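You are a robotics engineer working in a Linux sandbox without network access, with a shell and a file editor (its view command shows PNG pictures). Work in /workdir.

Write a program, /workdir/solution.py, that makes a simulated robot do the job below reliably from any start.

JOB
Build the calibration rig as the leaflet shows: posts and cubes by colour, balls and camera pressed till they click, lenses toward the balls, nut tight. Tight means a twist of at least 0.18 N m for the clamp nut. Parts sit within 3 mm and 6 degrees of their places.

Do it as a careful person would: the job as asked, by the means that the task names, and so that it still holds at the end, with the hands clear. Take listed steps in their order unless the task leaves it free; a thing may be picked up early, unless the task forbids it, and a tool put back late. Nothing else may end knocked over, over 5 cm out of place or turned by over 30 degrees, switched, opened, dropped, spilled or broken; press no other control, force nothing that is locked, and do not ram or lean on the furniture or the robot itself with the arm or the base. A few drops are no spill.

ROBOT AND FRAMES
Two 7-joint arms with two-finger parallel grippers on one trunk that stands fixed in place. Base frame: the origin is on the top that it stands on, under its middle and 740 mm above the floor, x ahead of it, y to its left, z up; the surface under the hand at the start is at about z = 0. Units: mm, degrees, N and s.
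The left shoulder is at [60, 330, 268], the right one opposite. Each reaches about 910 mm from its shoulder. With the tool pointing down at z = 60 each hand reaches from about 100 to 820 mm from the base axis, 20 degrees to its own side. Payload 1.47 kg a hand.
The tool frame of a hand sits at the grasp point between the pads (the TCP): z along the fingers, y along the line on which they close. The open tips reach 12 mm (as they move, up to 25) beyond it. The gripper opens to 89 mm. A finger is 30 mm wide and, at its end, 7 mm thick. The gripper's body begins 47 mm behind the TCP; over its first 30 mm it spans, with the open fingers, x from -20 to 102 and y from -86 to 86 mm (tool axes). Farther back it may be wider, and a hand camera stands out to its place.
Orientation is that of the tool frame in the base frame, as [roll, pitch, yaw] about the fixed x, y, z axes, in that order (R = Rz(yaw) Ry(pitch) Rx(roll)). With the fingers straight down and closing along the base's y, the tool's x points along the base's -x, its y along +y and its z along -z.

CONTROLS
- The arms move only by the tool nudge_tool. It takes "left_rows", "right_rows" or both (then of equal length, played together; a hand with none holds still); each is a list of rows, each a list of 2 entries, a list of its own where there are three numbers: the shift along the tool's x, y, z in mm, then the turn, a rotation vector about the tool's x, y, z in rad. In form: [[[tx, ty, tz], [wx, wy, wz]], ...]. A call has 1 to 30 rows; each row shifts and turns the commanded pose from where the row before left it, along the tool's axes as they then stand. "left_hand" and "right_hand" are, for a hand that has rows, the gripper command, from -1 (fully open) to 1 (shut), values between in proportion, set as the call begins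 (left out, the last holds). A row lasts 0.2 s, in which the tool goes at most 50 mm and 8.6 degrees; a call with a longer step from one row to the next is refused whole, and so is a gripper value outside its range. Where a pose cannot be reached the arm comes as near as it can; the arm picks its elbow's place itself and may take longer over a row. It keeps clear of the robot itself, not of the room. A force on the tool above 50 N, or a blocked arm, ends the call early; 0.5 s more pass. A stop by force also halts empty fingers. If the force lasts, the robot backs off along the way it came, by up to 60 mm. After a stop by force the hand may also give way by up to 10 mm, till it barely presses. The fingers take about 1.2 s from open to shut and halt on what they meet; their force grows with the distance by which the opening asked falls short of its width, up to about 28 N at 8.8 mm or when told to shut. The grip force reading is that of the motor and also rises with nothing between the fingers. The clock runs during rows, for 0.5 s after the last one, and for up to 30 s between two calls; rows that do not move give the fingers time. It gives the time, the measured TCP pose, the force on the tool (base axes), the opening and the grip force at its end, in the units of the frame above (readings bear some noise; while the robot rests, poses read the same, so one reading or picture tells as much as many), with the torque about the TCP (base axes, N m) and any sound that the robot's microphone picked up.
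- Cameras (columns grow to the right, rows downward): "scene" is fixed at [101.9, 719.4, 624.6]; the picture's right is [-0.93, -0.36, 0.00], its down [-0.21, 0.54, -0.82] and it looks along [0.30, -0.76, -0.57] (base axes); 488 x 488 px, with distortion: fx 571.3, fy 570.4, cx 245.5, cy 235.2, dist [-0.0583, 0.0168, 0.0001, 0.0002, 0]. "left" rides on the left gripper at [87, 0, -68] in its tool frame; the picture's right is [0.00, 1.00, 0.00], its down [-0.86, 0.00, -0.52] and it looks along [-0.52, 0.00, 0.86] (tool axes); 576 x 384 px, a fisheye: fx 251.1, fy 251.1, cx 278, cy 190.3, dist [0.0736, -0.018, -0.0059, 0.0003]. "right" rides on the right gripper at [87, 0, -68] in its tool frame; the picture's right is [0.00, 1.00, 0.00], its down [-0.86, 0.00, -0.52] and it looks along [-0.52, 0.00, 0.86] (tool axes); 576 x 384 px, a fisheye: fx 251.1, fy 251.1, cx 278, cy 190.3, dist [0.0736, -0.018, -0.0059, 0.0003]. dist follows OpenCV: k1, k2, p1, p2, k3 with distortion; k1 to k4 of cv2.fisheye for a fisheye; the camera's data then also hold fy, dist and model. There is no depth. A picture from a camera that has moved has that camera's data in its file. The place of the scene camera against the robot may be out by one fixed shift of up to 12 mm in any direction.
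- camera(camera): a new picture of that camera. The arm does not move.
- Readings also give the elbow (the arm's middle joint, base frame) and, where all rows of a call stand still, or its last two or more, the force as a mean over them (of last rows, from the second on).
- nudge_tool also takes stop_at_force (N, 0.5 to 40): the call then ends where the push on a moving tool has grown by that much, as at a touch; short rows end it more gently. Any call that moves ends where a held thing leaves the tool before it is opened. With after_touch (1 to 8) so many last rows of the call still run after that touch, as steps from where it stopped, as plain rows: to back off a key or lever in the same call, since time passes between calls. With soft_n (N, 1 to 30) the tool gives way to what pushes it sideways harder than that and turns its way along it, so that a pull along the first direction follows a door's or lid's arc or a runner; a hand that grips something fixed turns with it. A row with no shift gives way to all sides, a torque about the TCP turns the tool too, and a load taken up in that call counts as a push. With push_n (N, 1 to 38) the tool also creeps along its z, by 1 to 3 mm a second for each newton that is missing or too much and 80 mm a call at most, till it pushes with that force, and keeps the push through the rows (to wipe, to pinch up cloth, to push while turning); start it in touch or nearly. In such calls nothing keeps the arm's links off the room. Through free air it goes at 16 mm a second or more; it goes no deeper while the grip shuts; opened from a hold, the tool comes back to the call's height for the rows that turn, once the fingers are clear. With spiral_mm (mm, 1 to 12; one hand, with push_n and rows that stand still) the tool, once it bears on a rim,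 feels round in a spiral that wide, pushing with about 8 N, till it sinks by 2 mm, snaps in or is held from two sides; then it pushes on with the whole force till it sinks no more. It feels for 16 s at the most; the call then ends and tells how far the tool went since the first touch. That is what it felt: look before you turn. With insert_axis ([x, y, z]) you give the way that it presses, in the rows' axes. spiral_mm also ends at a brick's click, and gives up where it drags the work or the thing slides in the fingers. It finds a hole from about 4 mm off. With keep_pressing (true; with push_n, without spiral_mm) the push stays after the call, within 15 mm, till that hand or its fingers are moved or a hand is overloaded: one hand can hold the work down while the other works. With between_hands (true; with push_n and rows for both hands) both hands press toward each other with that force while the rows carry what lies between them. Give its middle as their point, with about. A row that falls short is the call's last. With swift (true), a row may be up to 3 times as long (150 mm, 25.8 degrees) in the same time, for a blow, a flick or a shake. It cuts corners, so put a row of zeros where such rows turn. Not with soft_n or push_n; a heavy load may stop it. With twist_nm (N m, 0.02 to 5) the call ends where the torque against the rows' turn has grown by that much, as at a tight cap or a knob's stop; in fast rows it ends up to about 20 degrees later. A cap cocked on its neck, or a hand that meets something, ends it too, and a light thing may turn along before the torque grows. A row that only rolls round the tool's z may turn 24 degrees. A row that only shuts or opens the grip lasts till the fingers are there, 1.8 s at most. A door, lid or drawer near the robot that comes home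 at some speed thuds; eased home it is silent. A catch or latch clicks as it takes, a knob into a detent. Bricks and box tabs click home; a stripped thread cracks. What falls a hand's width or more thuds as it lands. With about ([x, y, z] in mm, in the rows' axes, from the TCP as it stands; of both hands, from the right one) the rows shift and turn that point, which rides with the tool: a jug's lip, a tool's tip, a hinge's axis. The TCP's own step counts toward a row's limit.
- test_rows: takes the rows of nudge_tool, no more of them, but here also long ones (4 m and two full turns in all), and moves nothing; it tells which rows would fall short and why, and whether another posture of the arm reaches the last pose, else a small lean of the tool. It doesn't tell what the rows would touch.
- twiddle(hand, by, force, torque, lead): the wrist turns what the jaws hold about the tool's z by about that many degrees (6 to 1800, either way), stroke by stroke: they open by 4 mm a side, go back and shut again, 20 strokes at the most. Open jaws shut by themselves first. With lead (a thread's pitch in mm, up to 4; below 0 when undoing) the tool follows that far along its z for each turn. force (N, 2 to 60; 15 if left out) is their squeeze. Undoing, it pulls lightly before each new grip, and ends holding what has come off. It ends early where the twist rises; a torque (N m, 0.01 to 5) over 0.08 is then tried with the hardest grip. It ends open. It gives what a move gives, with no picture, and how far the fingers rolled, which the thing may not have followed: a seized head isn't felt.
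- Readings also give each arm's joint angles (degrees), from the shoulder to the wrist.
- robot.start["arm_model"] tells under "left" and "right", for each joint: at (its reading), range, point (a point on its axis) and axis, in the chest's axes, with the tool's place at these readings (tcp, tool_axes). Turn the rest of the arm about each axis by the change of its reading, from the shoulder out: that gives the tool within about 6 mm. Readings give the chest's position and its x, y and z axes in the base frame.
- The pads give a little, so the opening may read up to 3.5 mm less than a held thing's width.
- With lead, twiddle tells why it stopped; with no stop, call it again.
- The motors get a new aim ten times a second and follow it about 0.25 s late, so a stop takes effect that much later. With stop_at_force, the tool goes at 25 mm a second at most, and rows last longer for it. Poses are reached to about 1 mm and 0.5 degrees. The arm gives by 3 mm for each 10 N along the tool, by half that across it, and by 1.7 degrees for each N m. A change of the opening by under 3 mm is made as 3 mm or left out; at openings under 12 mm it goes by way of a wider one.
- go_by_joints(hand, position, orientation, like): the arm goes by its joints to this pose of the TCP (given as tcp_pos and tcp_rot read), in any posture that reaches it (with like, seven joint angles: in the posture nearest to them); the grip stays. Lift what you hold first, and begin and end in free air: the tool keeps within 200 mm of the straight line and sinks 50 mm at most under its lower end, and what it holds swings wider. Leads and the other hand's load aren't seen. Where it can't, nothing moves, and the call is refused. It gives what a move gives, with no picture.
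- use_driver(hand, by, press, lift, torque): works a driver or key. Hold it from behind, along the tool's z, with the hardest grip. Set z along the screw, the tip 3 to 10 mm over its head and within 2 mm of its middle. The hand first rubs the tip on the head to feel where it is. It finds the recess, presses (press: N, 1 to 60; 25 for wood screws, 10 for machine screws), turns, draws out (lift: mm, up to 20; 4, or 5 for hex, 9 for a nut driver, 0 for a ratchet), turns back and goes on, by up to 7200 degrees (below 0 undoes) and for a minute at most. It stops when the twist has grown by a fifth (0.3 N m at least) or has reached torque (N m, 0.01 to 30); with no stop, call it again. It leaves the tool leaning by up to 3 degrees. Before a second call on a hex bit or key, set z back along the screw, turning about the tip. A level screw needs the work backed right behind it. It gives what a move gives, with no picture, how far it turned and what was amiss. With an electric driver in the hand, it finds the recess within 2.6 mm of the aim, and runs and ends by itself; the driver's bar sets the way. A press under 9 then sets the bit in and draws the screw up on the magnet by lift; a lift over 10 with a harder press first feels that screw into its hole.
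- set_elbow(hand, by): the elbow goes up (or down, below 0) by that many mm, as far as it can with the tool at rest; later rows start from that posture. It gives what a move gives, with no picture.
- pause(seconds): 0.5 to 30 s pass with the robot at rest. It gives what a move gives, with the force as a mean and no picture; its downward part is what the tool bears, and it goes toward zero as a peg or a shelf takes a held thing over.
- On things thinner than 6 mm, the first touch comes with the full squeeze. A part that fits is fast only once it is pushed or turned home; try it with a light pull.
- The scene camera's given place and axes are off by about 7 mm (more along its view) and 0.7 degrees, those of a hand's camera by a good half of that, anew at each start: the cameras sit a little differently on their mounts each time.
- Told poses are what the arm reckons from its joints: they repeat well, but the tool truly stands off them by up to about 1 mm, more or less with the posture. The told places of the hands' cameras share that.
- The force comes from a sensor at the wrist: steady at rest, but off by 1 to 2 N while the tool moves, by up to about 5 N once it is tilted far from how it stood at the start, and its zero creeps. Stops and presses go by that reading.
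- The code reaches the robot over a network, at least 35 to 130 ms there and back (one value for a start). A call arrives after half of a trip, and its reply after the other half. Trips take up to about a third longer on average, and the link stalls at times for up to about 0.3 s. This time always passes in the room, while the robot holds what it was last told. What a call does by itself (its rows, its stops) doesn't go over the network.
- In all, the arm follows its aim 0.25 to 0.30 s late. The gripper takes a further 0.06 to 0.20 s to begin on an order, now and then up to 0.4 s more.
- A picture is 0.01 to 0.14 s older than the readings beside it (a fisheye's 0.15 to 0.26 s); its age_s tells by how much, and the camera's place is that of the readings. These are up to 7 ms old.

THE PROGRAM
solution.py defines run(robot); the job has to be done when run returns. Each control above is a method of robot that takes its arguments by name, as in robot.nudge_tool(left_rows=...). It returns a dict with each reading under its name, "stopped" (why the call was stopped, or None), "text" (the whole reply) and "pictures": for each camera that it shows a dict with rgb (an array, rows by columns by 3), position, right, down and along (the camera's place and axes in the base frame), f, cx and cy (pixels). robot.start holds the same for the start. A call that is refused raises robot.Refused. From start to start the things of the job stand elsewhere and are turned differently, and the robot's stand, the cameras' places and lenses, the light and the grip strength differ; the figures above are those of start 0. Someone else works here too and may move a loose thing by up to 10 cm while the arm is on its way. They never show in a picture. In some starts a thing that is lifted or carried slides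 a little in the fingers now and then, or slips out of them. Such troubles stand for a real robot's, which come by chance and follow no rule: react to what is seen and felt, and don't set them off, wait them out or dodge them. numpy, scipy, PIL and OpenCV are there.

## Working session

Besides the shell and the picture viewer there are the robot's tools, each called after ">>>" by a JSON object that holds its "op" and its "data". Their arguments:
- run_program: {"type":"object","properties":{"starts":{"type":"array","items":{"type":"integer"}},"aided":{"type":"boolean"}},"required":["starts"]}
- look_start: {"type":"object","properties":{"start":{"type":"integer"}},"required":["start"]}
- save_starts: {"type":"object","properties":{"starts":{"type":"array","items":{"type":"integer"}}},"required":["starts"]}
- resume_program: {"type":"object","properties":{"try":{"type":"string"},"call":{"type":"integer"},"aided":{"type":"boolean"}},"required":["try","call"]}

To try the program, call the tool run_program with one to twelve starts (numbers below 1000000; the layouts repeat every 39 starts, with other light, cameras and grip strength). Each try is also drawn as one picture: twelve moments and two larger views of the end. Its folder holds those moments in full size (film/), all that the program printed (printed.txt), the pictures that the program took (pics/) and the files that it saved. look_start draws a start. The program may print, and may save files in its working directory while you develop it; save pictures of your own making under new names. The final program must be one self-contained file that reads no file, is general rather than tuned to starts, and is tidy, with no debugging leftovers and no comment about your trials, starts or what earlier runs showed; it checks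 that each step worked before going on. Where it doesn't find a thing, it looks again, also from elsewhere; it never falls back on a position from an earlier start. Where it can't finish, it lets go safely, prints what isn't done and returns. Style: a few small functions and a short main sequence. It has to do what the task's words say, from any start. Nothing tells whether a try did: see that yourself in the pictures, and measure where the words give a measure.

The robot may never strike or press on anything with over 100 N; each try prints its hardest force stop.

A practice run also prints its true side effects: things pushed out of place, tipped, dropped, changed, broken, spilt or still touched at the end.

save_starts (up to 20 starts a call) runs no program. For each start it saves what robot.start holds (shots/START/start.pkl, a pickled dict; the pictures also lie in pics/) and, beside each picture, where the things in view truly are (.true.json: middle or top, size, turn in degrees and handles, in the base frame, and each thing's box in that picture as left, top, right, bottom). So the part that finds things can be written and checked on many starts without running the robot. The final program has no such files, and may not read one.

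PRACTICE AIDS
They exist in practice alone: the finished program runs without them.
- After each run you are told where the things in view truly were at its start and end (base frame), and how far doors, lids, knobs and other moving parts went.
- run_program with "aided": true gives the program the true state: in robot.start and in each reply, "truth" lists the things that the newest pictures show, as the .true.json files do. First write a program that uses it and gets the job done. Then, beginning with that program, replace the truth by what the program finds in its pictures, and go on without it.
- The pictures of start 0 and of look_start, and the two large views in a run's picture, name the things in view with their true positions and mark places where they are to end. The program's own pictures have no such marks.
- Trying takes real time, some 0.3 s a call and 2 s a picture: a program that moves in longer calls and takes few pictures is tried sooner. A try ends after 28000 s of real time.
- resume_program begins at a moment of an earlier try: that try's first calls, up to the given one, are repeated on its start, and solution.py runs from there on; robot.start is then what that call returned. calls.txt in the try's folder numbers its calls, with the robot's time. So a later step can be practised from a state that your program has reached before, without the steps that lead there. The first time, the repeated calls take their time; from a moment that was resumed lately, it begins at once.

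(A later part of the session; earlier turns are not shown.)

```bash
cd /workdir && wc -l src/*.py && cat build.sh && cat src/a_shapes.py
```

```text
  248 src/a_shapes.py
  200 src/b_vision.py
  309 src/c_plan.py
  130 src/d_robot.py
  275 src/e_bench.py
  244 src/f_job.py
   81 src/z_debug.py
 1487 total
cd /workdir; if [ "$1" = final ]; then cat src/[a-y]_*.py > solution.py; else cat src/[a-y]_*.py src/z_debug.py $1 > solution.py; fi; python -m py_compile solution.py; date
"""Builds the calibration rig: mast, cubes, posts, balls, bracket, nut, camera.

Parts are found by matching their shapes to the pictures of the hand cameras. Grips are chosen
against a height map of the bench. Lengths are mm, angles degrees, poses 4 x 4 matrices.
"""
from contextlib import suppress
from dataclasses import dataclass, replace
from functools import cached_property, lru_cache
from itertools import product

import cv2
import numpy as np
from scipy.ndimage import map_coordinates, maximum_filter1d
from scipy.optimize import least_squares
from scipy.spatial import ConvexHull, cKDTree
from scipy.spatial.transform import Rotation


# ---------------------------------------------------------------- geometry

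UP = np.array([0.0, 0.0, 1.0])


def pose(x=0, y=0, z=0, yaw=0, pitch=0, roll=0):
    frame = np.eye(4)
    frame[:3, :3] = Rotation.from_euler("xyz", [roll, pitch, yaw], degrees=True).as_matrix()
    frame[:3, 3] = x, y, z
    return frame


def motion(steps):
    """The poses for rows of three shifts and a rotation vector."""
    steps = np.asarray(steps, float)
    frames = np.tile(np.eye(4), steps.shape[:-1] + (1, 1))
    frames[..., :3, :3] = Rotation.from_rotvec(steps[..., 3:], degrees=True).as_matrix()
    frames[..., :3, 3] = steps[..., :3]
    return frames


def carry(frames, points):
    return np.asarray(points, float) @ np.swapaxes(frames[..., :3, :3], -1, -2) + frames[..., None, :3, 3]


def dot(a, b):
    return (a * b).sum(-1)


def norm(vectors):
    return np.linalg.norm(vectors, axis=-1)


def unit(vectors):
    return vectors / (norm(vectors)[..., None] + 1e-9)


def across(vectors, axes):
    """The direction of what is left of the vectors at right angles to the axes."""
    return unit(vectors - axes * dot(vectors, axes)[..., None])


def angle(a, b):
    return np.degrees(np.arccos(np.clip(dot(unit(a), unit(b)), -1, 1)))


def directions(count):
    height = np.linspace(-1, 1, 2 * count + 1)[1::2]
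    turn, ring = 2.39996 * np.arange(count), np.sqrt(1 - height ** 2)
    return np.stack([ring * np.cos(turn), ring * np.sin(turn), height], 1)


# ---------------------------------------------------------------- shapes

HUES = dict(red=2, orange=23, yellow=42, green=131, blue=220, purple=270)
COLOURS = [*HUES, "dark", "grey", "white", "any"]
SIGHTS = cKDTree(directions(240))


@dataclass
class Solid:
    """A convex piece of one colour."""
    corners: np.ndarray
    colour: str = "any"

    def at(self, frame):
        return Solid(carry(frame, self.corners), self.colour)

    @cached_property
    def hull(self):
        return ConvexHull(self.corners)

    @cached_property
    def planes(self):
        return np.unique(self.hull.equations.round(5), axis=0)

    def hides(self, points, eye):
        rate = (eye - points) @ self.planes[:, :3].T + 1e-9
        crossing = -(points @ self.planes[:, :3].T + self.planes[:, 3] + 0.02) / rate
        return np.where(rate < 0, crossing, 0).max(1) < np.where(rate > 0, crossing, 1).min(1)

    def edge_samples(self, spacing):
        """Rows of point, direction and the normals of the faces on either side."""
        normals = self.hull.equations[:, :3]
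        for (face, k), other in np.ndenumerate(self.hull.neighbors):
            a, b = self.corners[np.delete(self.hull.simplices[face], k)]
            if face < other and normals[face] @ normals[other] < 0.99999 and norm(b - a) > 0.8:
                for t in np.linspace(0, 1, 2 * int(norm(b - a) / spacing + 1) + 1)[1::2]:
                    yield [*a + t * (b - a), *unit(b - a), *normals[face], *normals[other], -1]

    def face_samples(self, spacing):
        random = np.random.default_rng(0)
        faces = self.corners[self.hull.simplices]
        area = norm(np.cross(faces[:, 1] - faces[:, 0], faces[:, 2] - faces[:, 0]))
        for face in random.choice(len(faces), int(4 * area.sum() ** 0.5 / spacing), p=area / area.sum()):
            normal = self.hull.equations[face, :3]
            yield [*random.dirichlet([2, 2, 2]) @ faces[face], 0, 0, 0, *normal, *normal, COLOURS.index(self.colour)]


def box(x, y, z, colour="any"):
    """A block; each side is given by its two ends or by half its length."""
    return Solid(np.array(list(product(*[(-s, s) if np.isscalar(s) else s for s in (x, y, z)])), float), colour)


def rod(radius, z, colour="any", sides=20):
    turns = np.arange(sides) * 2 * np.pi / sides
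    return Solid(np.array([(radius * np.cos(t), radius * np.sin(t), end) for t in turns for end in z]), colour)


class Shape:
    """Convex pieces, with sample points on their edges and faces."""

    def __init__(self, solids, spacing=3.0, middle=None):
        self.solids = solids
        self.corners = np.vstack([solid.corners for solid in solids])
        self.middle = np.array(middle or (self.corners.min(0) + self.corners.max(0)) / 2)
        self.radius = norm(self.corners - self.middle).max()
        rows = np.array([row for s in solids for row in (*s.edge_samples(spacing), *s.face_samples(spacing))])
        self.points, self.along, self.colour = rows[:, :3], rows[:, 3:6], rows[:, 12].astype(int)
        self.normals = rows[:, 6:9], rows[:, 9:12]

    def centre(self, frames):
        return carry(frames, [self.middle])[..., 0, :]

    def moved(self, frames, steps, axes=np.eye(3)):
        """The frames after steps about the shape's middle, given in these axes."""
        shift = motion(np.concatenate([steps[..., :3] @ axes.T, steps[..., 3:] @ axes.T], -1))
        result = shift @ frames
        result[..., :3, 3] += self.centre(frames) + shift[..., :3, 3] - self.centre(result)
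        return result

    def visible(self, eye):
        """The samples that show well from there, and how squarely; of a round surface's edges, the outline only."""
        first, second = [dot(unit(eye - self.points), normal) for normal in self.normals]
        smooth = (dot(*self.normals) > 0.8) & (self.colour < 0)
        facing = np.where(smooth, first * second < 0, np.maximum(first, second))
        shown = np.flatnonzero(facing > 0.15)
        for solid in self.solids:
            shown = shown[~solid.hides(self.points[shown], eye)]
        return shown, facing[shown]

    @cached_property
    def aspects(self):
        """For each line of sight, a fixed number of edge samples and of face samples."""
        shown = [self.visible(self.middle + (140 + 2 * self.radius) * sight) for sight in SIGHTS.data]
        return [np.array([self.select(samples, facing * ((self.colour[samples] < 0) == edges), count) for samples, facing in shown])
                for edges, count in ((True, 64), (False, 32))]

    def select(self, samples, weights, count):
        """An even choice of the samples in which the rarer colours get a larger share."""
        share = np.cumsum(weights * np.bincount(self.colour[samples] + 1)[self.colour[samples] + 1] ** -0.6)
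        return samples[np.searchsorted(share, (np.arange(count) + 0.5) * share[-1] / count)]


SOCKETS = dict(red=[(113, 40), (-25, -58)], yellow=[(-25, 58), (45, -58)], blue=[(45, 58), (113, -40)])
PEGS = dict(orange=(-90, 56), green=(-90, -56))
POST_LENGTH = dict(blue=86, yellow=66, red=46)
MAST_X, PLATE_TOP = -108, 12


def base_shape():
    solids = [box(134.6, 79.6, (0, 12), "dark"), box(15.1, 15.1, (12, 34), "grey").at(pose(MAST_X))]
    solids += [box(6, 6, (11.9, 12.3), "white").at(pose(12 * i - 8, 12 * j - 18))
               for i in range(7) for j in range(4) if (i + j) % 2 == 0]
    solids += [rod(11.2, (12, 26), colour).at(pose(*xy)) for colour in SOCKETS for xy in SOCKETS[colour]]
    for colour, xy in PEGS.items():
        solids += [s.at(pose(*xy)) for s in (box(14.2, 14.2, (11.9, 12.6), colour), box(5, 5, (12, 26), colour))]
    return Shape(solids, 5.0)


SHEET = pose(z=5, yaw=-90, roll=60)


def leaflet_shape():
    """The lowest strip of the leaning sheet, with its two pictures of the rig."""
    sketch = np.array([(*xy, z) for xy in ((-153, 32), (-74, 11), (-52, 40), (-125, 57)) for z in (0, 0.3)])
    marks = [box(210, (0, 93), (-0.5, 0), "white"), box((42, 157), (11, 78), (0, 0.3), "dark"), Solid(sketch, "dark")]
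    return Shape([solid.at(SHEET) for solid in marks], 8.0)


def mast_shape():
    stripes = [box((9.9, 10.2), 3, (2, 108), "grey").at(pose(yaw=yaw)) for yaw in range(0, 360, 90)]
    return Shape([box(10, 10, (0, 110), "grey"), rod(3, (110, 126), "grey", 12), *stripes])


def post_shape(colour):
    length = POST_LENGTH[colour]
    return Shape([rod(6, (0, length), colour), rod(3, (length, length + 6), sides=12)])


def ball_shape():
    return Shape([Solid(12.1 * directions(200) + 20 * UP, "white"), rod(7, (0, 12), "dark", 14)], middle=(0, 0, 20))


def cube_shape(colour):
    tag = [box(12.2, 12.2, (16.9, 17.1), "dark"), box(7.5, 7.5, (17, 17.2), "grey"), box(2.8, 2.8, (17, 17.3), "dark")]
    faces = [pose(z=17)] + [pose(z=17, yaw=yaw, pitch=90) for yaw in range(0, 360, 90)]
    return Shape([box(17, 17, (0, 34), colour), box(5.3, 5.3, (-0.1, 0.1)), *[s.at(f) for f in faces for s in tag]])


def bracket_shape():
    return Shape([box((-16, 58), 28, (8, 14), "purple"), box(13.5, 13.5, (0, 8), "purple"), rod(3.5, (13.9, 14.1), "dark"),
                  box((24.5, 55.5), 26.5, (14, 18), "purple"), box((27.5, 52.5), 23.5, (17.9, 18.1), "purple")])


def nut_shape():
    return Shape([rod(14.5, (4, 17), "dark", 8), rod(3, (16.9, 17.1), "dark", 12), rod(6, (0, 4), sides=12)])


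def camera_shape():
    lenses = [rod(5.5, (12, 16), "dark").at(pose(0, y, 17, pitch=90)) for y in (-12, 12)]
    return Shape([box(12, 23, (0, 30), "white"), box((11.9, 12.3), 20, (8, 26), "dark"), *lenses], middle=(0, 0, 15))


def tip_reach(width):
    """How far the finger tips stand out beyond the TCP at this opening."""
    return np.sqrt(55 ** 2 - (width / 2 - 9) ** 2) - 30


def fingers(width):
    inner, tip = width / 2, tip_reach(width)
    link = Solid(np.vstack([box(9, (inner + 5, inner + 26), (tip - 60, tip - 40)).corners,
                            box(9, (10, 52 + 0.85 * inner), (-80, tip - 69)).corners]))
    finger = [box(15, (inner, inner + 7), (tip - 12, tip)), box(15, (inner, inner + 13), (tip - 62, tip - 12)), link]
    return [solid.at(pose(yaw=yaw)) for yaw in (0, 180) for solid in finger]


LENS = pose(87, 0, -68, yaw=90, roll=-31.2)
HAND = [box((-20, 28), 52, (-100, -47)), box(38, 52, (-146, -100)), box((-57, -33), 16, (-119, -79)),
        box((73, 108), 14, (-98, -61)), box((38, 85), 14, (-125, -88)), rod(46, (-290, -146), sides=12)]
```

```bash
cd /workdir && cat src/b_vision.py
```

```text
# ---------------------------------------------------------------- vision

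BINS = 8
ON_TABLE = np.array([1, 1, 0, 0, 0, 1.0])


def ramp(values, zero, one):
    return np.clip((values - zero) / (one - zero), 0, 1)


def spread(image, radius):
    return cv2.dilate(image, cv2.getStructuringElement(cv2.MORPH_ELLIPSE, (2 * radius + 1,) * 2))


class Camera:
    """What a hand camera makes of the bench's grey, and how it sits off its told place."""

    def __init__(self, picture):
        self.grey = np.median(picture["rgb"][:150, 90:480].reshape(-1, 3), 0).astype(np.float32)
        self.mount = np.eye(4)


class View:
    """One picture of a hand camera; in the hand's own shade, white may look dark."""

    def __init__(self, picture, camera, opening, shaded=False):
        self.picture, self.camera, self.shaded, self.maps = picture, camera, shaded, {}
        self.told = np.eye(4)
        self.told[:3] = np.transpose([picture[key] for key in ("right", "down", "along", "position")])
        self.rgb = cv2.GaussianBlur(picture["rgb"] / camera.grey, (0, 0), 0.8)
        self.open = np.zeros(self.rgb.shape[:2], np.uint8)
        cv2.circle(self.open[2:335, 2:-2], (int(picture["cx"]), int(picture["cy"])), 275, 1, -1)
        self.blinds = []
        self.cover(fingers(opening), self.told @ np.linalg.inv(LENS))

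    def eye(self):
        return (self.told @ self.camera.mount)[:3, 3]

    def project(self, points, change=np.eye(4)):
        frame, lens = self.told @ self.camera.mount @ change, self.picture
        x, y, z = np.moveaxis((points - frame[:3, 3]) @ frame[:3, :3], -1, 0).astype(np.float32)
        aside = np.hypot(x, y) + 1e-6
        tilt = np.minimum(np.arctan2(aside, z), 1.5)
        scale = tilt * np.polyval(np.float32([*lens["dist"][::-1], 1]), tilt * tilt) / aside
        return np.stack([lens["cx"] + lens["f"] * scale * x, lens["cy"] + lens["fy"] * scale * y], -1)

    def cells(self, pixels):
        rows, columns = self.open.shape
        return (np.clip(pixels[..., 1] + 0.5, 0, rows - 1).astype(int),
                np.clip(pixels[..., 0] + 0.5, 0, columns - 1).astype(int))

    def shows(self, points):
        return self.open[self.cells(self.project(points))] > 0

    def cover(self, solids, frame):
        """Leaves out of all searches what these solids hide."""
        for solid in solids:
            self.blinds.append(solid.at(frame))
            cv2.fillConvexPoly(self.open, cv2.convexHull(self.project(self.blinds[-1].corners).astype(np.int32)), 0)
        self.maps.clear()

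    @cached_property
    def tone(self):
        return np.log(self.rgb + 0.3)

    @cached_property
    def features(self):
        """Picture layers: edges by their direction, then one for each colour."""
        dx, dy = [cv2.Sobel(self.tone, -1, *order, scale=1 / 8) for order in ((1, 0), (0, 1))]
        strength = np.sqrt((dx * dx + dy * dy).mean(2))
        slope = np.arctan2(2 * dot(dx, dy), dot(dx, dx) - dot(dy, dy)) / 2
        crest = cv2.Canny(*[(1e4 * strength * f(slope)).astype(np.int16) for f in (np.cos, np.sin)], 1, 1, L2gradient=True)
        grain = np.median(strength[self.open > 0])
        edge = (crest > 0) * ramp(strength, 1.5 * grain, 3 * grain + 0.008)
        layers = [edge * ramp(np.cos(2 * slope - 2 * np.pi * k / BINS), 0.45, 0.85) for k in range(BINS)]
        hue, depth, value = cv2.split(cv2.cvtColor(self.rgb, cv2.COLOR_RGB2HSV))
        plain = ramp(depth * value / (value + 0.1), 0.28, 0.15)
        layers += [(1 - plain) * ramp(abs((hue - own + 180) % 360 - 180), 13 + own / 20, 7) for own in HUES.values()]
        layers += [ramp(value, 0.8, 0.55), plain, plain * ramp(value + self.shaded, 0.35, 0.75), plain * 0 + 1]
        return (np.stack(layers) * 255).astype(np.uint8)

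    def evidence(self, slack):
        """What a sample earns at each pixel if it may be that many pixels off; edges in clutter earn less."""
        if slack not in self.maps:
            near = np.stack([spread(layer, slack) for layer in self.features]) / np.float32(2.55)
            near[:BINS] -= [cv2.blur(layer, (10 * slack + 31,) * 2) * 0.8 + 12 for layer in near[:BINS]]
            near[BINS:] -= np.array([60] * len(HUES) + [85, 100, 100, 100])[:, None, None]
            self.maps[slack] = (near * self.open).astype(np.int8)
        return self.maps[slack]


def view_score(shape, frames, view, slack):
    """How well the picture agrees with the shape at each frame, and how much of the shape it shows."""
    sight = view.eye() - shape.centre(frames)
    aspect = SIGHTS.query(unit(np.einsum("nij,ni->nj", frames[:, :3, :3], sight)))[1]
    edges, faces = [samples[aspect] for samples in shape.aspects]
    pixels = slack * view.picture["f"] / np.median(norm(sight))
    evidence = view.evidence(int(2 ** np.clip(np.round(np.log2(pixels)), 0, 3)))
    start = view.project(carry(frames, shape.points[edges]))
    along = view.project(carry(frames, shape.points[edges] + shape.along[edges])) - start
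    slope = np.round(np.arctan2(along[..., 0], -along[..., 1]) * BINS / np.pi).astype(int) % BINS
    patches = view.cells(view.project(carry(frames, shape.points[faces])))
    earned = evidence[(slope, *view.cells(start))].mean(1) + evidence[(BINS + shape.colour[faces], *patches)].mean(1)
    return earned / 100, view.open[view.cells(start)].mean(1)


def score(shape, frames, views, slack=0.7):
    """How well the views agree with the shape at each frame; the nearest count most."""
    centres = shape.centre(frames)
    nearness = np.array([(view.shows(centres) + 0.1) / norm(centres - view.eye()) ** 4 for view in views])
    earned, shown = np.zeros((2, len(frames)))
    for view, weight in zip(views, nearness / nearness.max(0)):
        for batch in filter(len, np.array_split(np.flatnonzero(weight > 0.3), len(frames) // 5000 + 1)):
            gain, share = view_score(shape, frames[batch], view, slack)
            earned[batch] += weight[batch] * gain
            shown[batch] += weight[batch] * share
    return earned / np.maximum(shown + 0.2, 0.8)


def leaders(shape, frames, scores, count, apart):
    """The best frames that differ from one another."""
    order = np.argsort(-scores)[:60 * count]
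    marks = carry(frames[order], shape.middle + shape.radius * np.eye(3) / 2).reshape(len(order), -1)
    chosen = []
    while len(order) and len(chosen) < count:
        chosen.append(order[0])
        other = norm(marks - marks[0]) > 2 * apart
        order, marks = order[other], marks[other]
    return frames[chosen]


def search(shape, frames, views, slack, freedom=ON_TABLE, axes=np.eye(3), count=16):
    """Narrows frames that are up to slack off down to the best few, best first."""
    random = np.random.default_rng(0)
    stride = freedom * np.repeat([1, 70 / min(shape.radius, 100)], 3)
    frames = leaders(shape, frames, score(shape, frames, views, slack), count, 2 * slack)
    while slack > 0.7:
        steps = random.uniform(-1, 1, (len(frames) * 40, 6)) * stride * slack
        steps[::40] = 0
        trials = shape.moved(np.repeat(frames, 40, 0), steps, axes)
        slack *= 0.6
        scores = score(shape, trials, views, slack).reshape(-1, 40)
        frames = trials[40 * np.arange(len(frames)) + scores.argmax(1)][np.argsort(-scores.max(1))]
    return frames


def edge_marks(shape, frame, view, reach):
    """The shape's edge points, with their normals in the picture and where along these an edge lies."""
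    shown, _ = shape.visible(carry(np.linalg.inv(frame), [view.eye()])[0])
    shown = shown[shape.colour[shown] < 0]
    for solid in view.blinds:
        shown = shown[~solid.hides(carry(frame, shape.points[shown]), view.eye())]
    start = view.project(carry(frame, shape.points[shown]))
    normal = unit(view.project(carry(frame, shape.points[shown] + shape.along[shown])) - start)[:, ::-1] * (1, -1)
    offsets = np.arange(-reach - 0.75, reach + 1, 0.5)
    line = start[:, None] + normal[:, None] * offsets[:, None].astype(np.float32)
    profile = np.stack([map_coordinates(layer, line.T[::-1], order=1, cval=np.nan).T for layer in cv2.split(view.rgb)], -1)
    rise = np.nan_to_num(norm(np.diff(profile, axis=1)) / (profile.mean((1, 2))[:, None] + 0.3))
    rise = (rise + np.roll(rise, 1, 1) + np.roll(rise, -1, 1)) / 3
    before, here, after, middles = rise[:, :-2], rise[:, 1:-1], rise[:, 2:], offsets[1:-2] + 0.25
    merit = (here > before) * (here >= after) * np.sqrt(ramp(here, 0.01, 0.15)) * np.exp(-(middles / reach) ** 2)
    best = np.arange(len(shown)), merit.argmax(1)
    offset = middles[best[1]] + 0.25 * (before - after)[best] / np.minimum((before + after - 2 * here)[best], -1e-6)
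    weight = ramp(merit[best], 0, 0.5)
    return shape.points[shown], normal, dot(start, normal) + np.clip(offset, -reach, reach), weight


def fit(shape, frame, views, leeway, axes=np.eye(3), reach=3):
    """Moves the frame, within about the leeway, till the shape's edges lie on those seen."""
    def misses(trial):
        moved = shape.moved(frame, trial * leeway, axes)
        return np.concatenate([dot(view.project(carry(moved, points)), normal) - edge
                               for view, (points, normal, edge, _) in zip(views, marks)])

    values = np.zeros(6)
    for span in (reach, reach, 2, 2):
        marks = [edge_marks(shape, shape.moved(frame, values * leeway, axes), view, span) for view in views]
        miss, step = misses(values), np.zeros(6)
        slopes = np.stack([(misses(values + nudge) - miss) / 0.1 for nudge in 0.1 * np.eye(6)], 1)
        for _ in range(5):
            weight = np.concatenate([mark[3] for mark in marks]) / (1 + ((miss + slopes @ step) * 2 / span) ** 2) ** 2
            step = -np.linalg.solve((slopes.T * weight) @ slopes + np.eye(6), (slopes.T * weight) @ miss + values)
        values = values + step
    return shape.moved(frame, values * leeway, axes)


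def fit_mount(shape, frames, views):
    """The camera's mount and the one frame that explain where the shape appears in each view."""
    points = [shape.corners[view.shows(carry(frame, shape.corners))] for frame, view in zip(frames, views)]

    def misses(values):
        common, change = frames[0] @ motion(values[6:]), motion(values[:6])
        pixels = [(view.project(carry(common, shown), change) - view.project(carry(frame, shown))).ravel()
                  for frame, view, shown in zip(frames, views, points)]
        return np.concatenate([*pixels, values[:6] * np.repeat([0.5, 5], 3), common[2, [0, 1, 3]] * (3000, 3000, 10)])

    values = least_squares(lambda x: misses(x - 10), np.full(12, 10.0), diff_step=1e-3).x - 10
    return views[0].camera.mount @ motion(values[:6]), frames[0] @ motion(values[6:])
```

```bash
cd /workdir && cat src/c_plan.py
```

```text
# ---------------------------------------------------------------- parts and grips

DOWN = pose(pitch=180)
PLAY = 16
# Where on the pads a part may sit: off their middle, back from their tips, and what that costs.
PAD_SPOTS = [(0, 20, 0), (0, 13, 0.2), (0, 9, 0.5), (0, 6, 1), (0, 4, 3),
             (8, 7, 1), (-8, 7, 1), (11.5, 3.5, 4), (-11.5, 3.5, 4)]


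@dataclass(eq=False)
class Kind:
    """A sort of part: its seats on the base, how deep it goes in, and how it lies and is held."""
    name: str
    shape: Shape
    seats: list
    depth: float
    symmetry: int
    holds: list
    jaws: tuple = ((0, 0),)
    rests: tuple = ((0, 0),)
    falls: tuple = ((90, 0), (180, 0))
    finish: str = ""

    @cached_property
    def turns(self):
        return np.array([pose(yaw=360 * k / self.symmetry) for k in range(self.symmetry)])

    def stances(self, rests, step=20):
        """The part at rest on z = 0 with its middle over the origin, by pitch and roll, at all yaws."""
        frames = np.array([pose(yaw=yaw, pitch=pitch, roll=roll) for pitch, roll in rests
                           for yaw in np.arange(0, 360 if pitch % 180 else 360 / self.symmetry, step)])
        frames[:, :2, 3] = -self.shape.centre(frames)[:, :2]
        frames[:, 2, 3] = -carry(frames, self.shape.corners)[..., 2].min(1)
        return frames

    @cached_property
    def grips(self):
        """Tool poses in the part's frame, with the width held and a cost for each."""
        grips = []
        for hold, (yaw, roll) in product(self.holds, self.jaws):
            jaw, extra = pose(*hold, yaw=yaw, roll=roll), 2 * (hold != self.holds[0])
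            span = carry(np.linalg.inv(jaw), self.shape.corners)[:, 1]
            width = np.ptp(span).round(1)
            grips += [(jaw @ pose(pitch=pitch) @ pose(-aside, span.max() - width / 2, back - tip_reach(width)),
                       width, cost + extra) for pitch in range(0, 360, 10) for aside, back, cost in PAD_SPOTS]
        return [np.array(column) for column in zip(*grips)]


ROUND = 24
TOPPLED = tuple((pitch, 0) for pitch in (90, 76, 104, 60, 120, 42, 138, 22, 158))
MAST = Kind("mast", mast_shape(), [pose(MAST_X, 0, PLATE_TOP)], 22, 4, [(0, 0, z) for z in (92, 55, 18)], falls=TOPPLED[:3])
CUBES = [Kind(f"{colour} cube", cube_shape(colour), [pose(*xy, PLATE_TOP)], 14, 4, [(0, 0, 21), (0, 0, 13)])
         for colour, xy in PEGS.items()]
POSTS = [Kind(f"{colour} post", post_shape(colour), [pose(*xy, PLATE_TOP) for xy in SOCKETS[colour]], 14, ROUND,
              [(0, 0, z) for z in (length - 12, length / 2, 8)], falls=TOPPLED) for colour, length in POST_LENGTH.items()]
BALL = Kind("ball", ball_shape(), [pose(*xy, PLATE_TOP + POST_LENGTH[c]) for c in SOCKETS for xy in SOCKETS[c]], 6, ROUND,
            [(0, 0, 20)], jaws=[(0, roll) for roll in (0, 40, -40, 75, -75)], rests=((77, 0), (0, 0), (100, 0)),
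            falls=((30, 0), (55, 0), (135, 0), (170, 0)), finish="click")
BRACKET = Kind("bracket", bracket_shape(), [pose(MAST_X, 0, 114)], 16, 1, [(8, 0, 11), (45, 0, 12)], jaws=((0, 0), (180, 0)),
               falls=((180, 0), (70, 0), (-70, 0)))
NUT = Kind("nut", nut_shape(), [pose(MAST_X, 0, 128)], 10, 8, [(0, 0, 12)], jaws=((22.5, 0),), falls=((67.5, 90), (180, 0)),
           finish="twist")
CAMERA = Kind("camera", camera_shape(), [pose(MAST_X + 40, 0, 128)], 4, 1, [(0, 0, 20)],
              jaws=((0, 0), (180, 0), (0, 90), (0, -90)), falls=((90, 0), (-90, 0), (180, 0), (0, 90), (0, -90)),
              finish="click")
STEPS = [[MAST], CUBES, POSTS, [BALL], [BRACKET], [NUT], [CAMERA]]
ORDER = sum(STEPS, [])
BASE, LEAFLET = base_shape(), leaflet_shape()
STAND = [box(22, 22, (-3, 0), "grey"), box(15, 15, (0, 18), "grey")]
MAST_IN_STAND = replace(MAST, shape=Shape(MAST.shape.solids + STAND))
TRAY = Shape([box(68, 42, (0, 7), "grey"),
              *[rod(8.2, (6.9, 7.1)).at(pose(x, y)) for x in (-52, 0, 52) for y in (-28, 28)]])


# ---------------------------------------------------------------- room to move

SHOULDER = dict(left=np.array([60.0, 330, 268]), right=np.array([60.0, -330, 268]))
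OTHER = dict(left="right", right="left")
TRUNK = [rod(48, (0, 115)).at(pose(-15)), box((-130, 62), 27, (0, 115)), box((-150, 10), 22, (0, 600))]
ARM_FEET = [solid.at(pose(x, y)) for x, y, _ in SHOULDER.values() for solid in (rod(64, (0, 14)), rod(54, (0, 200)))]
RACK = [box(68, 42, (0, 17)), box(81, 8, (0, 6))]
EASEL = [box((x - 2, x + 10), 212, (0, 23 + 1.73 * x)) for x in range(0, 160, 10)]
WALL = box((165, 600), 1500, (0, 900))
CRUISING = 4


class Heights:
    """The tops of all things on a grid, grown sideways and upward by a ladder of margins; and where the hands wait."""
    CORNER, CELL, SIZE = np.array([-400, -950]), 2, (700, 950)
    MARGINS = [(2, 1), (6, 2), (18, 12), (50, 50)]

    def __init__(self, things, parked):
        tops = self.draw(things + TRUNK + ARM_FEET)
        ladder = [spread(tops, side // self.CELL) + up for side, up in self.MARGINS]
        cruising = np.maximum(spread(self.draw(things), 26 // self.CELL) + 22, ladder[1] + 1).clip(60)
        self.tops, self.parked = np.stack([*ladder, cruising]), parked

    def draw(self, solids):
        tops = np.zeros(self.SIZE, np.float32)
        for solid in sorted(solids, key=lambda solid: solid.corners[:, 2].max()):
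            outline = ((solid.corners[:, :2] - self.CORNER) / self.CELL)[:, ::-1].round().astype(np.int32)
            cv2.fillConvexPoly(tops, cv2.convexHull(outline), solid.corners[:, 2].max())
        return tops

    def gap(self, points, margin):
        """How far the points lie above the tops."""
        cells = np.clip((points[..., :2] - self.CORNER) / self.CELL + 0.5, 0, np.subtract(self.SIZE, 1)).astype(int)
        return points[..., 2] - self.tops[margin, cells[..., 0], cells[..., 1]]


def shell(solids, spacing):
    """Points all over the solids' surfaces."""
    points = []
    for solid in solids:
        ends = zip(solid.corners.min(0), solid.corners.max(0))
        grid = np.array(list(product(*[np.linspace(low, high, int((high - low) / spacing) + 2) for low, high in ends])))
        outside = (grid @ solid.planes[:, :3].T + solid.planes[:, 3]).max(1)
        points += [solid.corners, grid[(outside < 0.1) & (outside > -0.6 * spacing)]]
    return np.unique(np.vstack(points).round(2), axis=0)


@lru_cache
def hand_points(width, play=PLAY):
    """Points on a hand that closes to this width, with the margin that each has to keep."""
    wide = min(width + play, 89)
    tips = shell(fingers(width) + fingers(wide), 12)
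    points = np.vstack([tips, shell(HAND, 19)])
    return points, (points[:, 2] < -20).astype(int)


def arm_shape(hand, places, pointing):
    """Wrist point, forearm direction and the side the hand is offset to, with the elbow up."""
    side = across((places - SHOULDER[hand]) * (1, 1, 0), pointing)
    for _ in range(5):
        wrist = places - 247 * pointing - 76 * side
        line = wrist - SHOULDER[hand]
        dip = np.arccos(np.clip((norm(line) ** 2 + 351.2 ** 2 - 297.7 ** 2) / (702.4 * norm(line)), -1, 1)) + 0.22
        forearm = unit(line) * np.cos(dip)[:, None] - across(UP, unit(line)) * np.sin(dip)[:, None]
        side = across(forearm, pointing)
    return wrist, forearm, side


def arm_cost(hand, tools, heights):
    """How awkward the tool poses are for this arm; infinite where it can't or mustn't go."""
    places, pointing = tools[:, :3, 3], tools[:, :3, 2]
    wrist, forearm, side = arm_shape(hand, places, pointing)
    line = wrist - SHOULDER[hand]
    bend, roll = angle(forearm, pointing), angle(side, tools[:, :3, 0])
    twist = angle(np.cross(forearm, pointing), np.cross(UP, line))
    limb = np.stack([places, places - 120 * pointing, wrist + 76 * side, wrist, wrist - 100 * forearm, wrist - 200 * forearm])
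    other_arm = np.linspace(SHOULDER[OTHER[hand]], heights.parked[OTHER[hand]], 3)[:, None, None]
    apart = norm((limb - other_arm)[..., :2]).min((0, 1))
    strain = np.stack([ramp(norm(line[:, :2]), 230, 150), ramp(norm(line), 520, 615), ramp(bend, 30, 12), ramp(bend, 120, 150),
                       ramp(twist, 60, 100), ramp(roll, 60, 160), ramp(apart, 280, 200),
                       ramp(heights.gap(limb[2:], 3).min(0), 30, 0)])
    return np.where(strain.max(0) < 1, (strain ** 2).sum(0), np.inf)


def tool_cost(tools, widths, heights, hands):
    """For each hand, what it costs to put the tool at these poses; infinite where it would touch."""
    tilt, slant = angle(tools[:, :3, 2], -UP), abs(90 - angle(tools[:, :3, 1], UP))
    cost = np.full((len(hands), len(tools)), np.inf)
    for width in np.unique(widths):
        tips = carry(tools, fingers(width)[0].corners * (1, 0, 1))
        fair = np.flatnonzero((widths == width) & (tilt < 62) & (slant < 35) & (tips[..., 2].min(1) > 1))
        cost[:, fair] = [arm_cost(hand, tools[fair], heights) for hand in hands]
        fair = fair[np.isfinite(cost[:, fair]).any(0)]
        points, margins = hand_points(width)
        for batch in np.array_split(fair, len(fair) // 1000 + 1):
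            placed = carry(tools[batch], points)
            touch, near = [heights.gap(placed, margins + more).min(1) < 0 for more in (0, 1)]
            walled = heights.gap(placed, 2).min(1) < -300
            cost[:, batch] += np.where(touch | walled, np.inf, 0.6 * near)
    return cost + (tilt / 40) ** 2 + tilt / 60 + slant ** 0.5 * ramp(slant, 0, 12)


def grip_cost(kind, frames, heights, hands, grips):
    """The cost of holding the part at these frames, by frame, hand, turn of the part and grip."""
    tools = (frames[:, None] @ kind.turns)[:, :, None] @ grips[0]
    level = (tools[..., 2, 2] < -0.4) & (abs(tools[..., 2, 1]) < (0.17 if kind.symmetry == ROUND else 0.6))
    cost = np.full((len(hands), *level.shape), np.inf)
    cost[:, level] = tool_cost(tools[level], np.broadcast_to(grips[1], level.shape)[level], heights, hands)
    return np.swapaxes(cost, 0, 1) + grips[2] / 2


def rest_frames(kind, near, heights):
    """Ways to lay the part down at a few bare places between the arms."""
    spots = np.array(list(product(range(160, 520, 15), range(-330, 331, 15), [0])), float)
    ring = rod(kind.shape.radius + 5, (13,)).corners
    room = sum((heights.gap(spots[:, None] + ring * (k, k, 1), 2) > 0).all(1) / 2 ** k for k in (0, 0.5, 1, 1.5, 2, 3))
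    chosen = []
    for spot in spots[np.argsort(norm(spots - near) - 300 * room)]:
        bare = (heights.gap(spot + np.vstack([ring, ring * (0.4, 0.4, 1)]), 2) > 0).all()
        if bare and all(norm(spot - other) > 130 for other in chosen):
            chosen.append(spot)
    stances = kind.stances(kind.rests[:2] if kind is BALL else kind.rests + kind.falls, 45)
    return np.reshape([pose(*spot) @ stance for spot in chosen[:3] for stance in stances], (-1, 4, 4))


@dataclass
class Plan:
    """Take the part with this grip at source and carry it to target: its seat, or a place to grip it anew."""
    hand: str
    grip: np.ndarray
    width: float
    source: np.ndarray
    target: np.ndarray
    seated: bool
    cost: float


def coaxial(grips):
    return (angle(grips[..., :3, 2], -UP) < 4) & (norm(grips[..., :2, 3]) < 2.5)


def plan_move(kind, frame, seat, heights, hands, noise):
    """The cheapest way to the seat; where no grip serves both ends, the first leg of one by way of the bench."""
    frames, grips = np.array([frame, seat]), kind.grips
    costs = grip_cost(kind, frames, heights, hands, grips)
    costs[0] += np.random.default_rng(int(100 * noise)).uniform(0, noise, costs[0].shape)
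    if kind.finish == "twist":
        costs[1][..., ~coaxial(grips[0])] = np.inf
    legs = np.zeros(1)
    if not (costs.min(2).sum(0) < 7).any():
        frames = np.concatenate([frames, rest_frames(kind, frame[:3, 3], heights)])
        costs = np.concatenate([costs, grip_cost(kind, frames[2:], heights, hands, grips)])
        legs = np.array([0] + [np.inf] * (len(frames) - 2))
        for _ in range(3):
            onward = (costs[1:].min(2) + legs[:, None, None]).min(0)
            legs[1:] = (costs[2:].min(2) + onward).min((1, 2)) + 2
    total = costs[0].min(1) + costs[1:].min(2) + legs[:, None, None] + 0.3 * np.arange(len(hands))[:, None]
    end, hand, grip = np.unravel_index(total.argmin(), total.shape)
    source, target = [frames[k] @ kind.turns[costs[k, hand, :, grip].argmin()] for k in (0, end + 1)]
    return Plan(hands[hand], grips[0][grip], grips[1][grip], source, target, end == 0, total.min())


def ranked(tools, cost):
    return tools[np.argsort(cost)[:np.isfinite(cost).sum()]]


def placings(kind, plan, frames, heights):
    """Tool poses that put the held part at one of these frames, the best first."""
    cost = grip_cost(kind, frames, heights, [plan.hand], [plan.grip[None], plan.width, 0])
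    return ranked((frames[:, None] @ kind.turns @ plan.grip).reshape(-1, 4, 4), cost.ravel())


def viewpoints(target, distance, heights, hand, outline, taken):
    """Tool poses that show the target aslant, from other sides than the views already taken; the best first."""
    aim = pose(pitch=-25)[:3, 2]
    yaws, pitches, stretches = np.array(list(product(range(0, 360, 15), (0, -16, 20), (1, 1.25, 1.6, 2.1)))).T
    tools = np.array([pose(*target, yaw=yaw, pitch=pitch) @ DOWN @ pose(*-(LENS[:3, 3] + distance * stretch * aim))
                      for yaw, pitch, stretch in zip(yaws, pitches, stretches)])
    sights = (tools @ LENS)[:, :3, 3] - target
    hidden = (heights.gap(target + sights[:, None] * np.linspace(0.25, 1, 40)[:, None], 1) < 0).any(1)
    cramped = heights.gap(carry(tools, outline), CRUISING).min(1) < 0
    alike = sum(ramp(angle(sights, view.eye() - target), 70, 0) for view in taken)
    cost = arm_cost(hand, tools, heights) + abs(angle(sights, UP) - 41) / 20
    cost += 3 * stretches + 4 * hidden + 5 * alike + np.where(cramped, np.inf, 0)
    return ranked(tools, cost)


def to_polar(hand, tool):
    """Bearing, distance and height from the shoulder, the tool's lean as seen from there, and the wrist's roll."""
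    x, y, _ = tool[:3, 3] - SHOULDER[hand]
    bearing, side = np.arctan2(y, x), arm_shape(hand, tool[None, :3, 3], tool[None, :3, 2])[2][0]
    lean = Rotation.from_rotvec(-bearing * UP).apply(tool[:3, 2])
    return np.array([bearing, np.hypot(x, y), tool[2, 3], *lean, np.arctan2(-side @ tool[:3, 1], side @ tool[:3, 0])])


def from_polar(hand, rows):
    bearing, distance, height, roll = rows[:, [0, 1, 2, 6]].T
    places = np.stack([distance * np.cos(bearing), distance * np.sin(bearing), height], 1) + SHOULDER[hand] * (1, 1, 0)
    pointing = unit(Rotation.from_rotvec(bearing[:, None] * UP).apply(rows[:, 3:6]))
    side = arm_shape(hand, places, pointing)[2]
    front = side * np.cos(roll)[:, None] + np.cross(pointing, side) * np.sin(roll)[:, None]
    tools = np.tile(np.eye(4), (len(rows), 1, 1))
    tools[:, :3] = np.stack([front, np.cross(pointing, front), pointing, places], -1)
    return tools


def detours(first, last):
    """Ways between two polar poses, the straightest first; others swing in or out and turn the hand sooner or later."""
    random, thirds = np.random.default_rng(0), np.array([[1 / 3], [2 / 3]])
    sweep = min(abs(last - first)[0], 3) / 2
    for freedom in np.linspace(0, 1, 40) ** 0.5:
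        stops = first + (last - first) * np.clip(thirds + freedom * random.uniform(-1.2, 1.2, 5)[[0, 1, 2, 3, 3, 3, 4]], 0, 1)
        chord = np.maximum(stops[:, 1] * np.cos(sweep) / np.cos(sweep / 3), np.minimum(stops[:, 1], 280))
        stops[:, 1] = chord + freedom * (random.choice([first[1], last[1], 220, 300, 370, 440]) - chord)
        corners = [first, *stops, last]
        yield np.vstack([np.linspace(a, b, int(max(abs(b - a) * (10, 0.025, 0.025, 8, 8, 8, 6))) + 1, endpoint=False)
                         for a, b in zip(corners, corners[1:])] + [last])


def route(hand, start, goal, heights, points):
    """Tool poses that go up, round the shoulder and over all things till above the goal; or None."""
    best, least = None, np.inf
    for rows in detours(to_polar(hand, start), to_polar(hand, goal)):
        tools = from_polar(hand, rows)
        lift = -heights.gap(carry(tools, points), CRUISING)
        tools[:, 2, 3] += maximum_filter1d((lift * (lift < 380 - tools[:, 2:3, 3])).max(1).clip(0), 3)
        touching, near = [heights.gap(carry(tools, points), margin).min(1) < 0 for margin in (1, 2)]
        faults = near.sum() + np.isinf(arm_cost(hand, tools[1:-1], heights)).sum()
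        if not touching.any() and faults < least:
            best, least = tools, faults
        if least == 0:
            break
    return best
```

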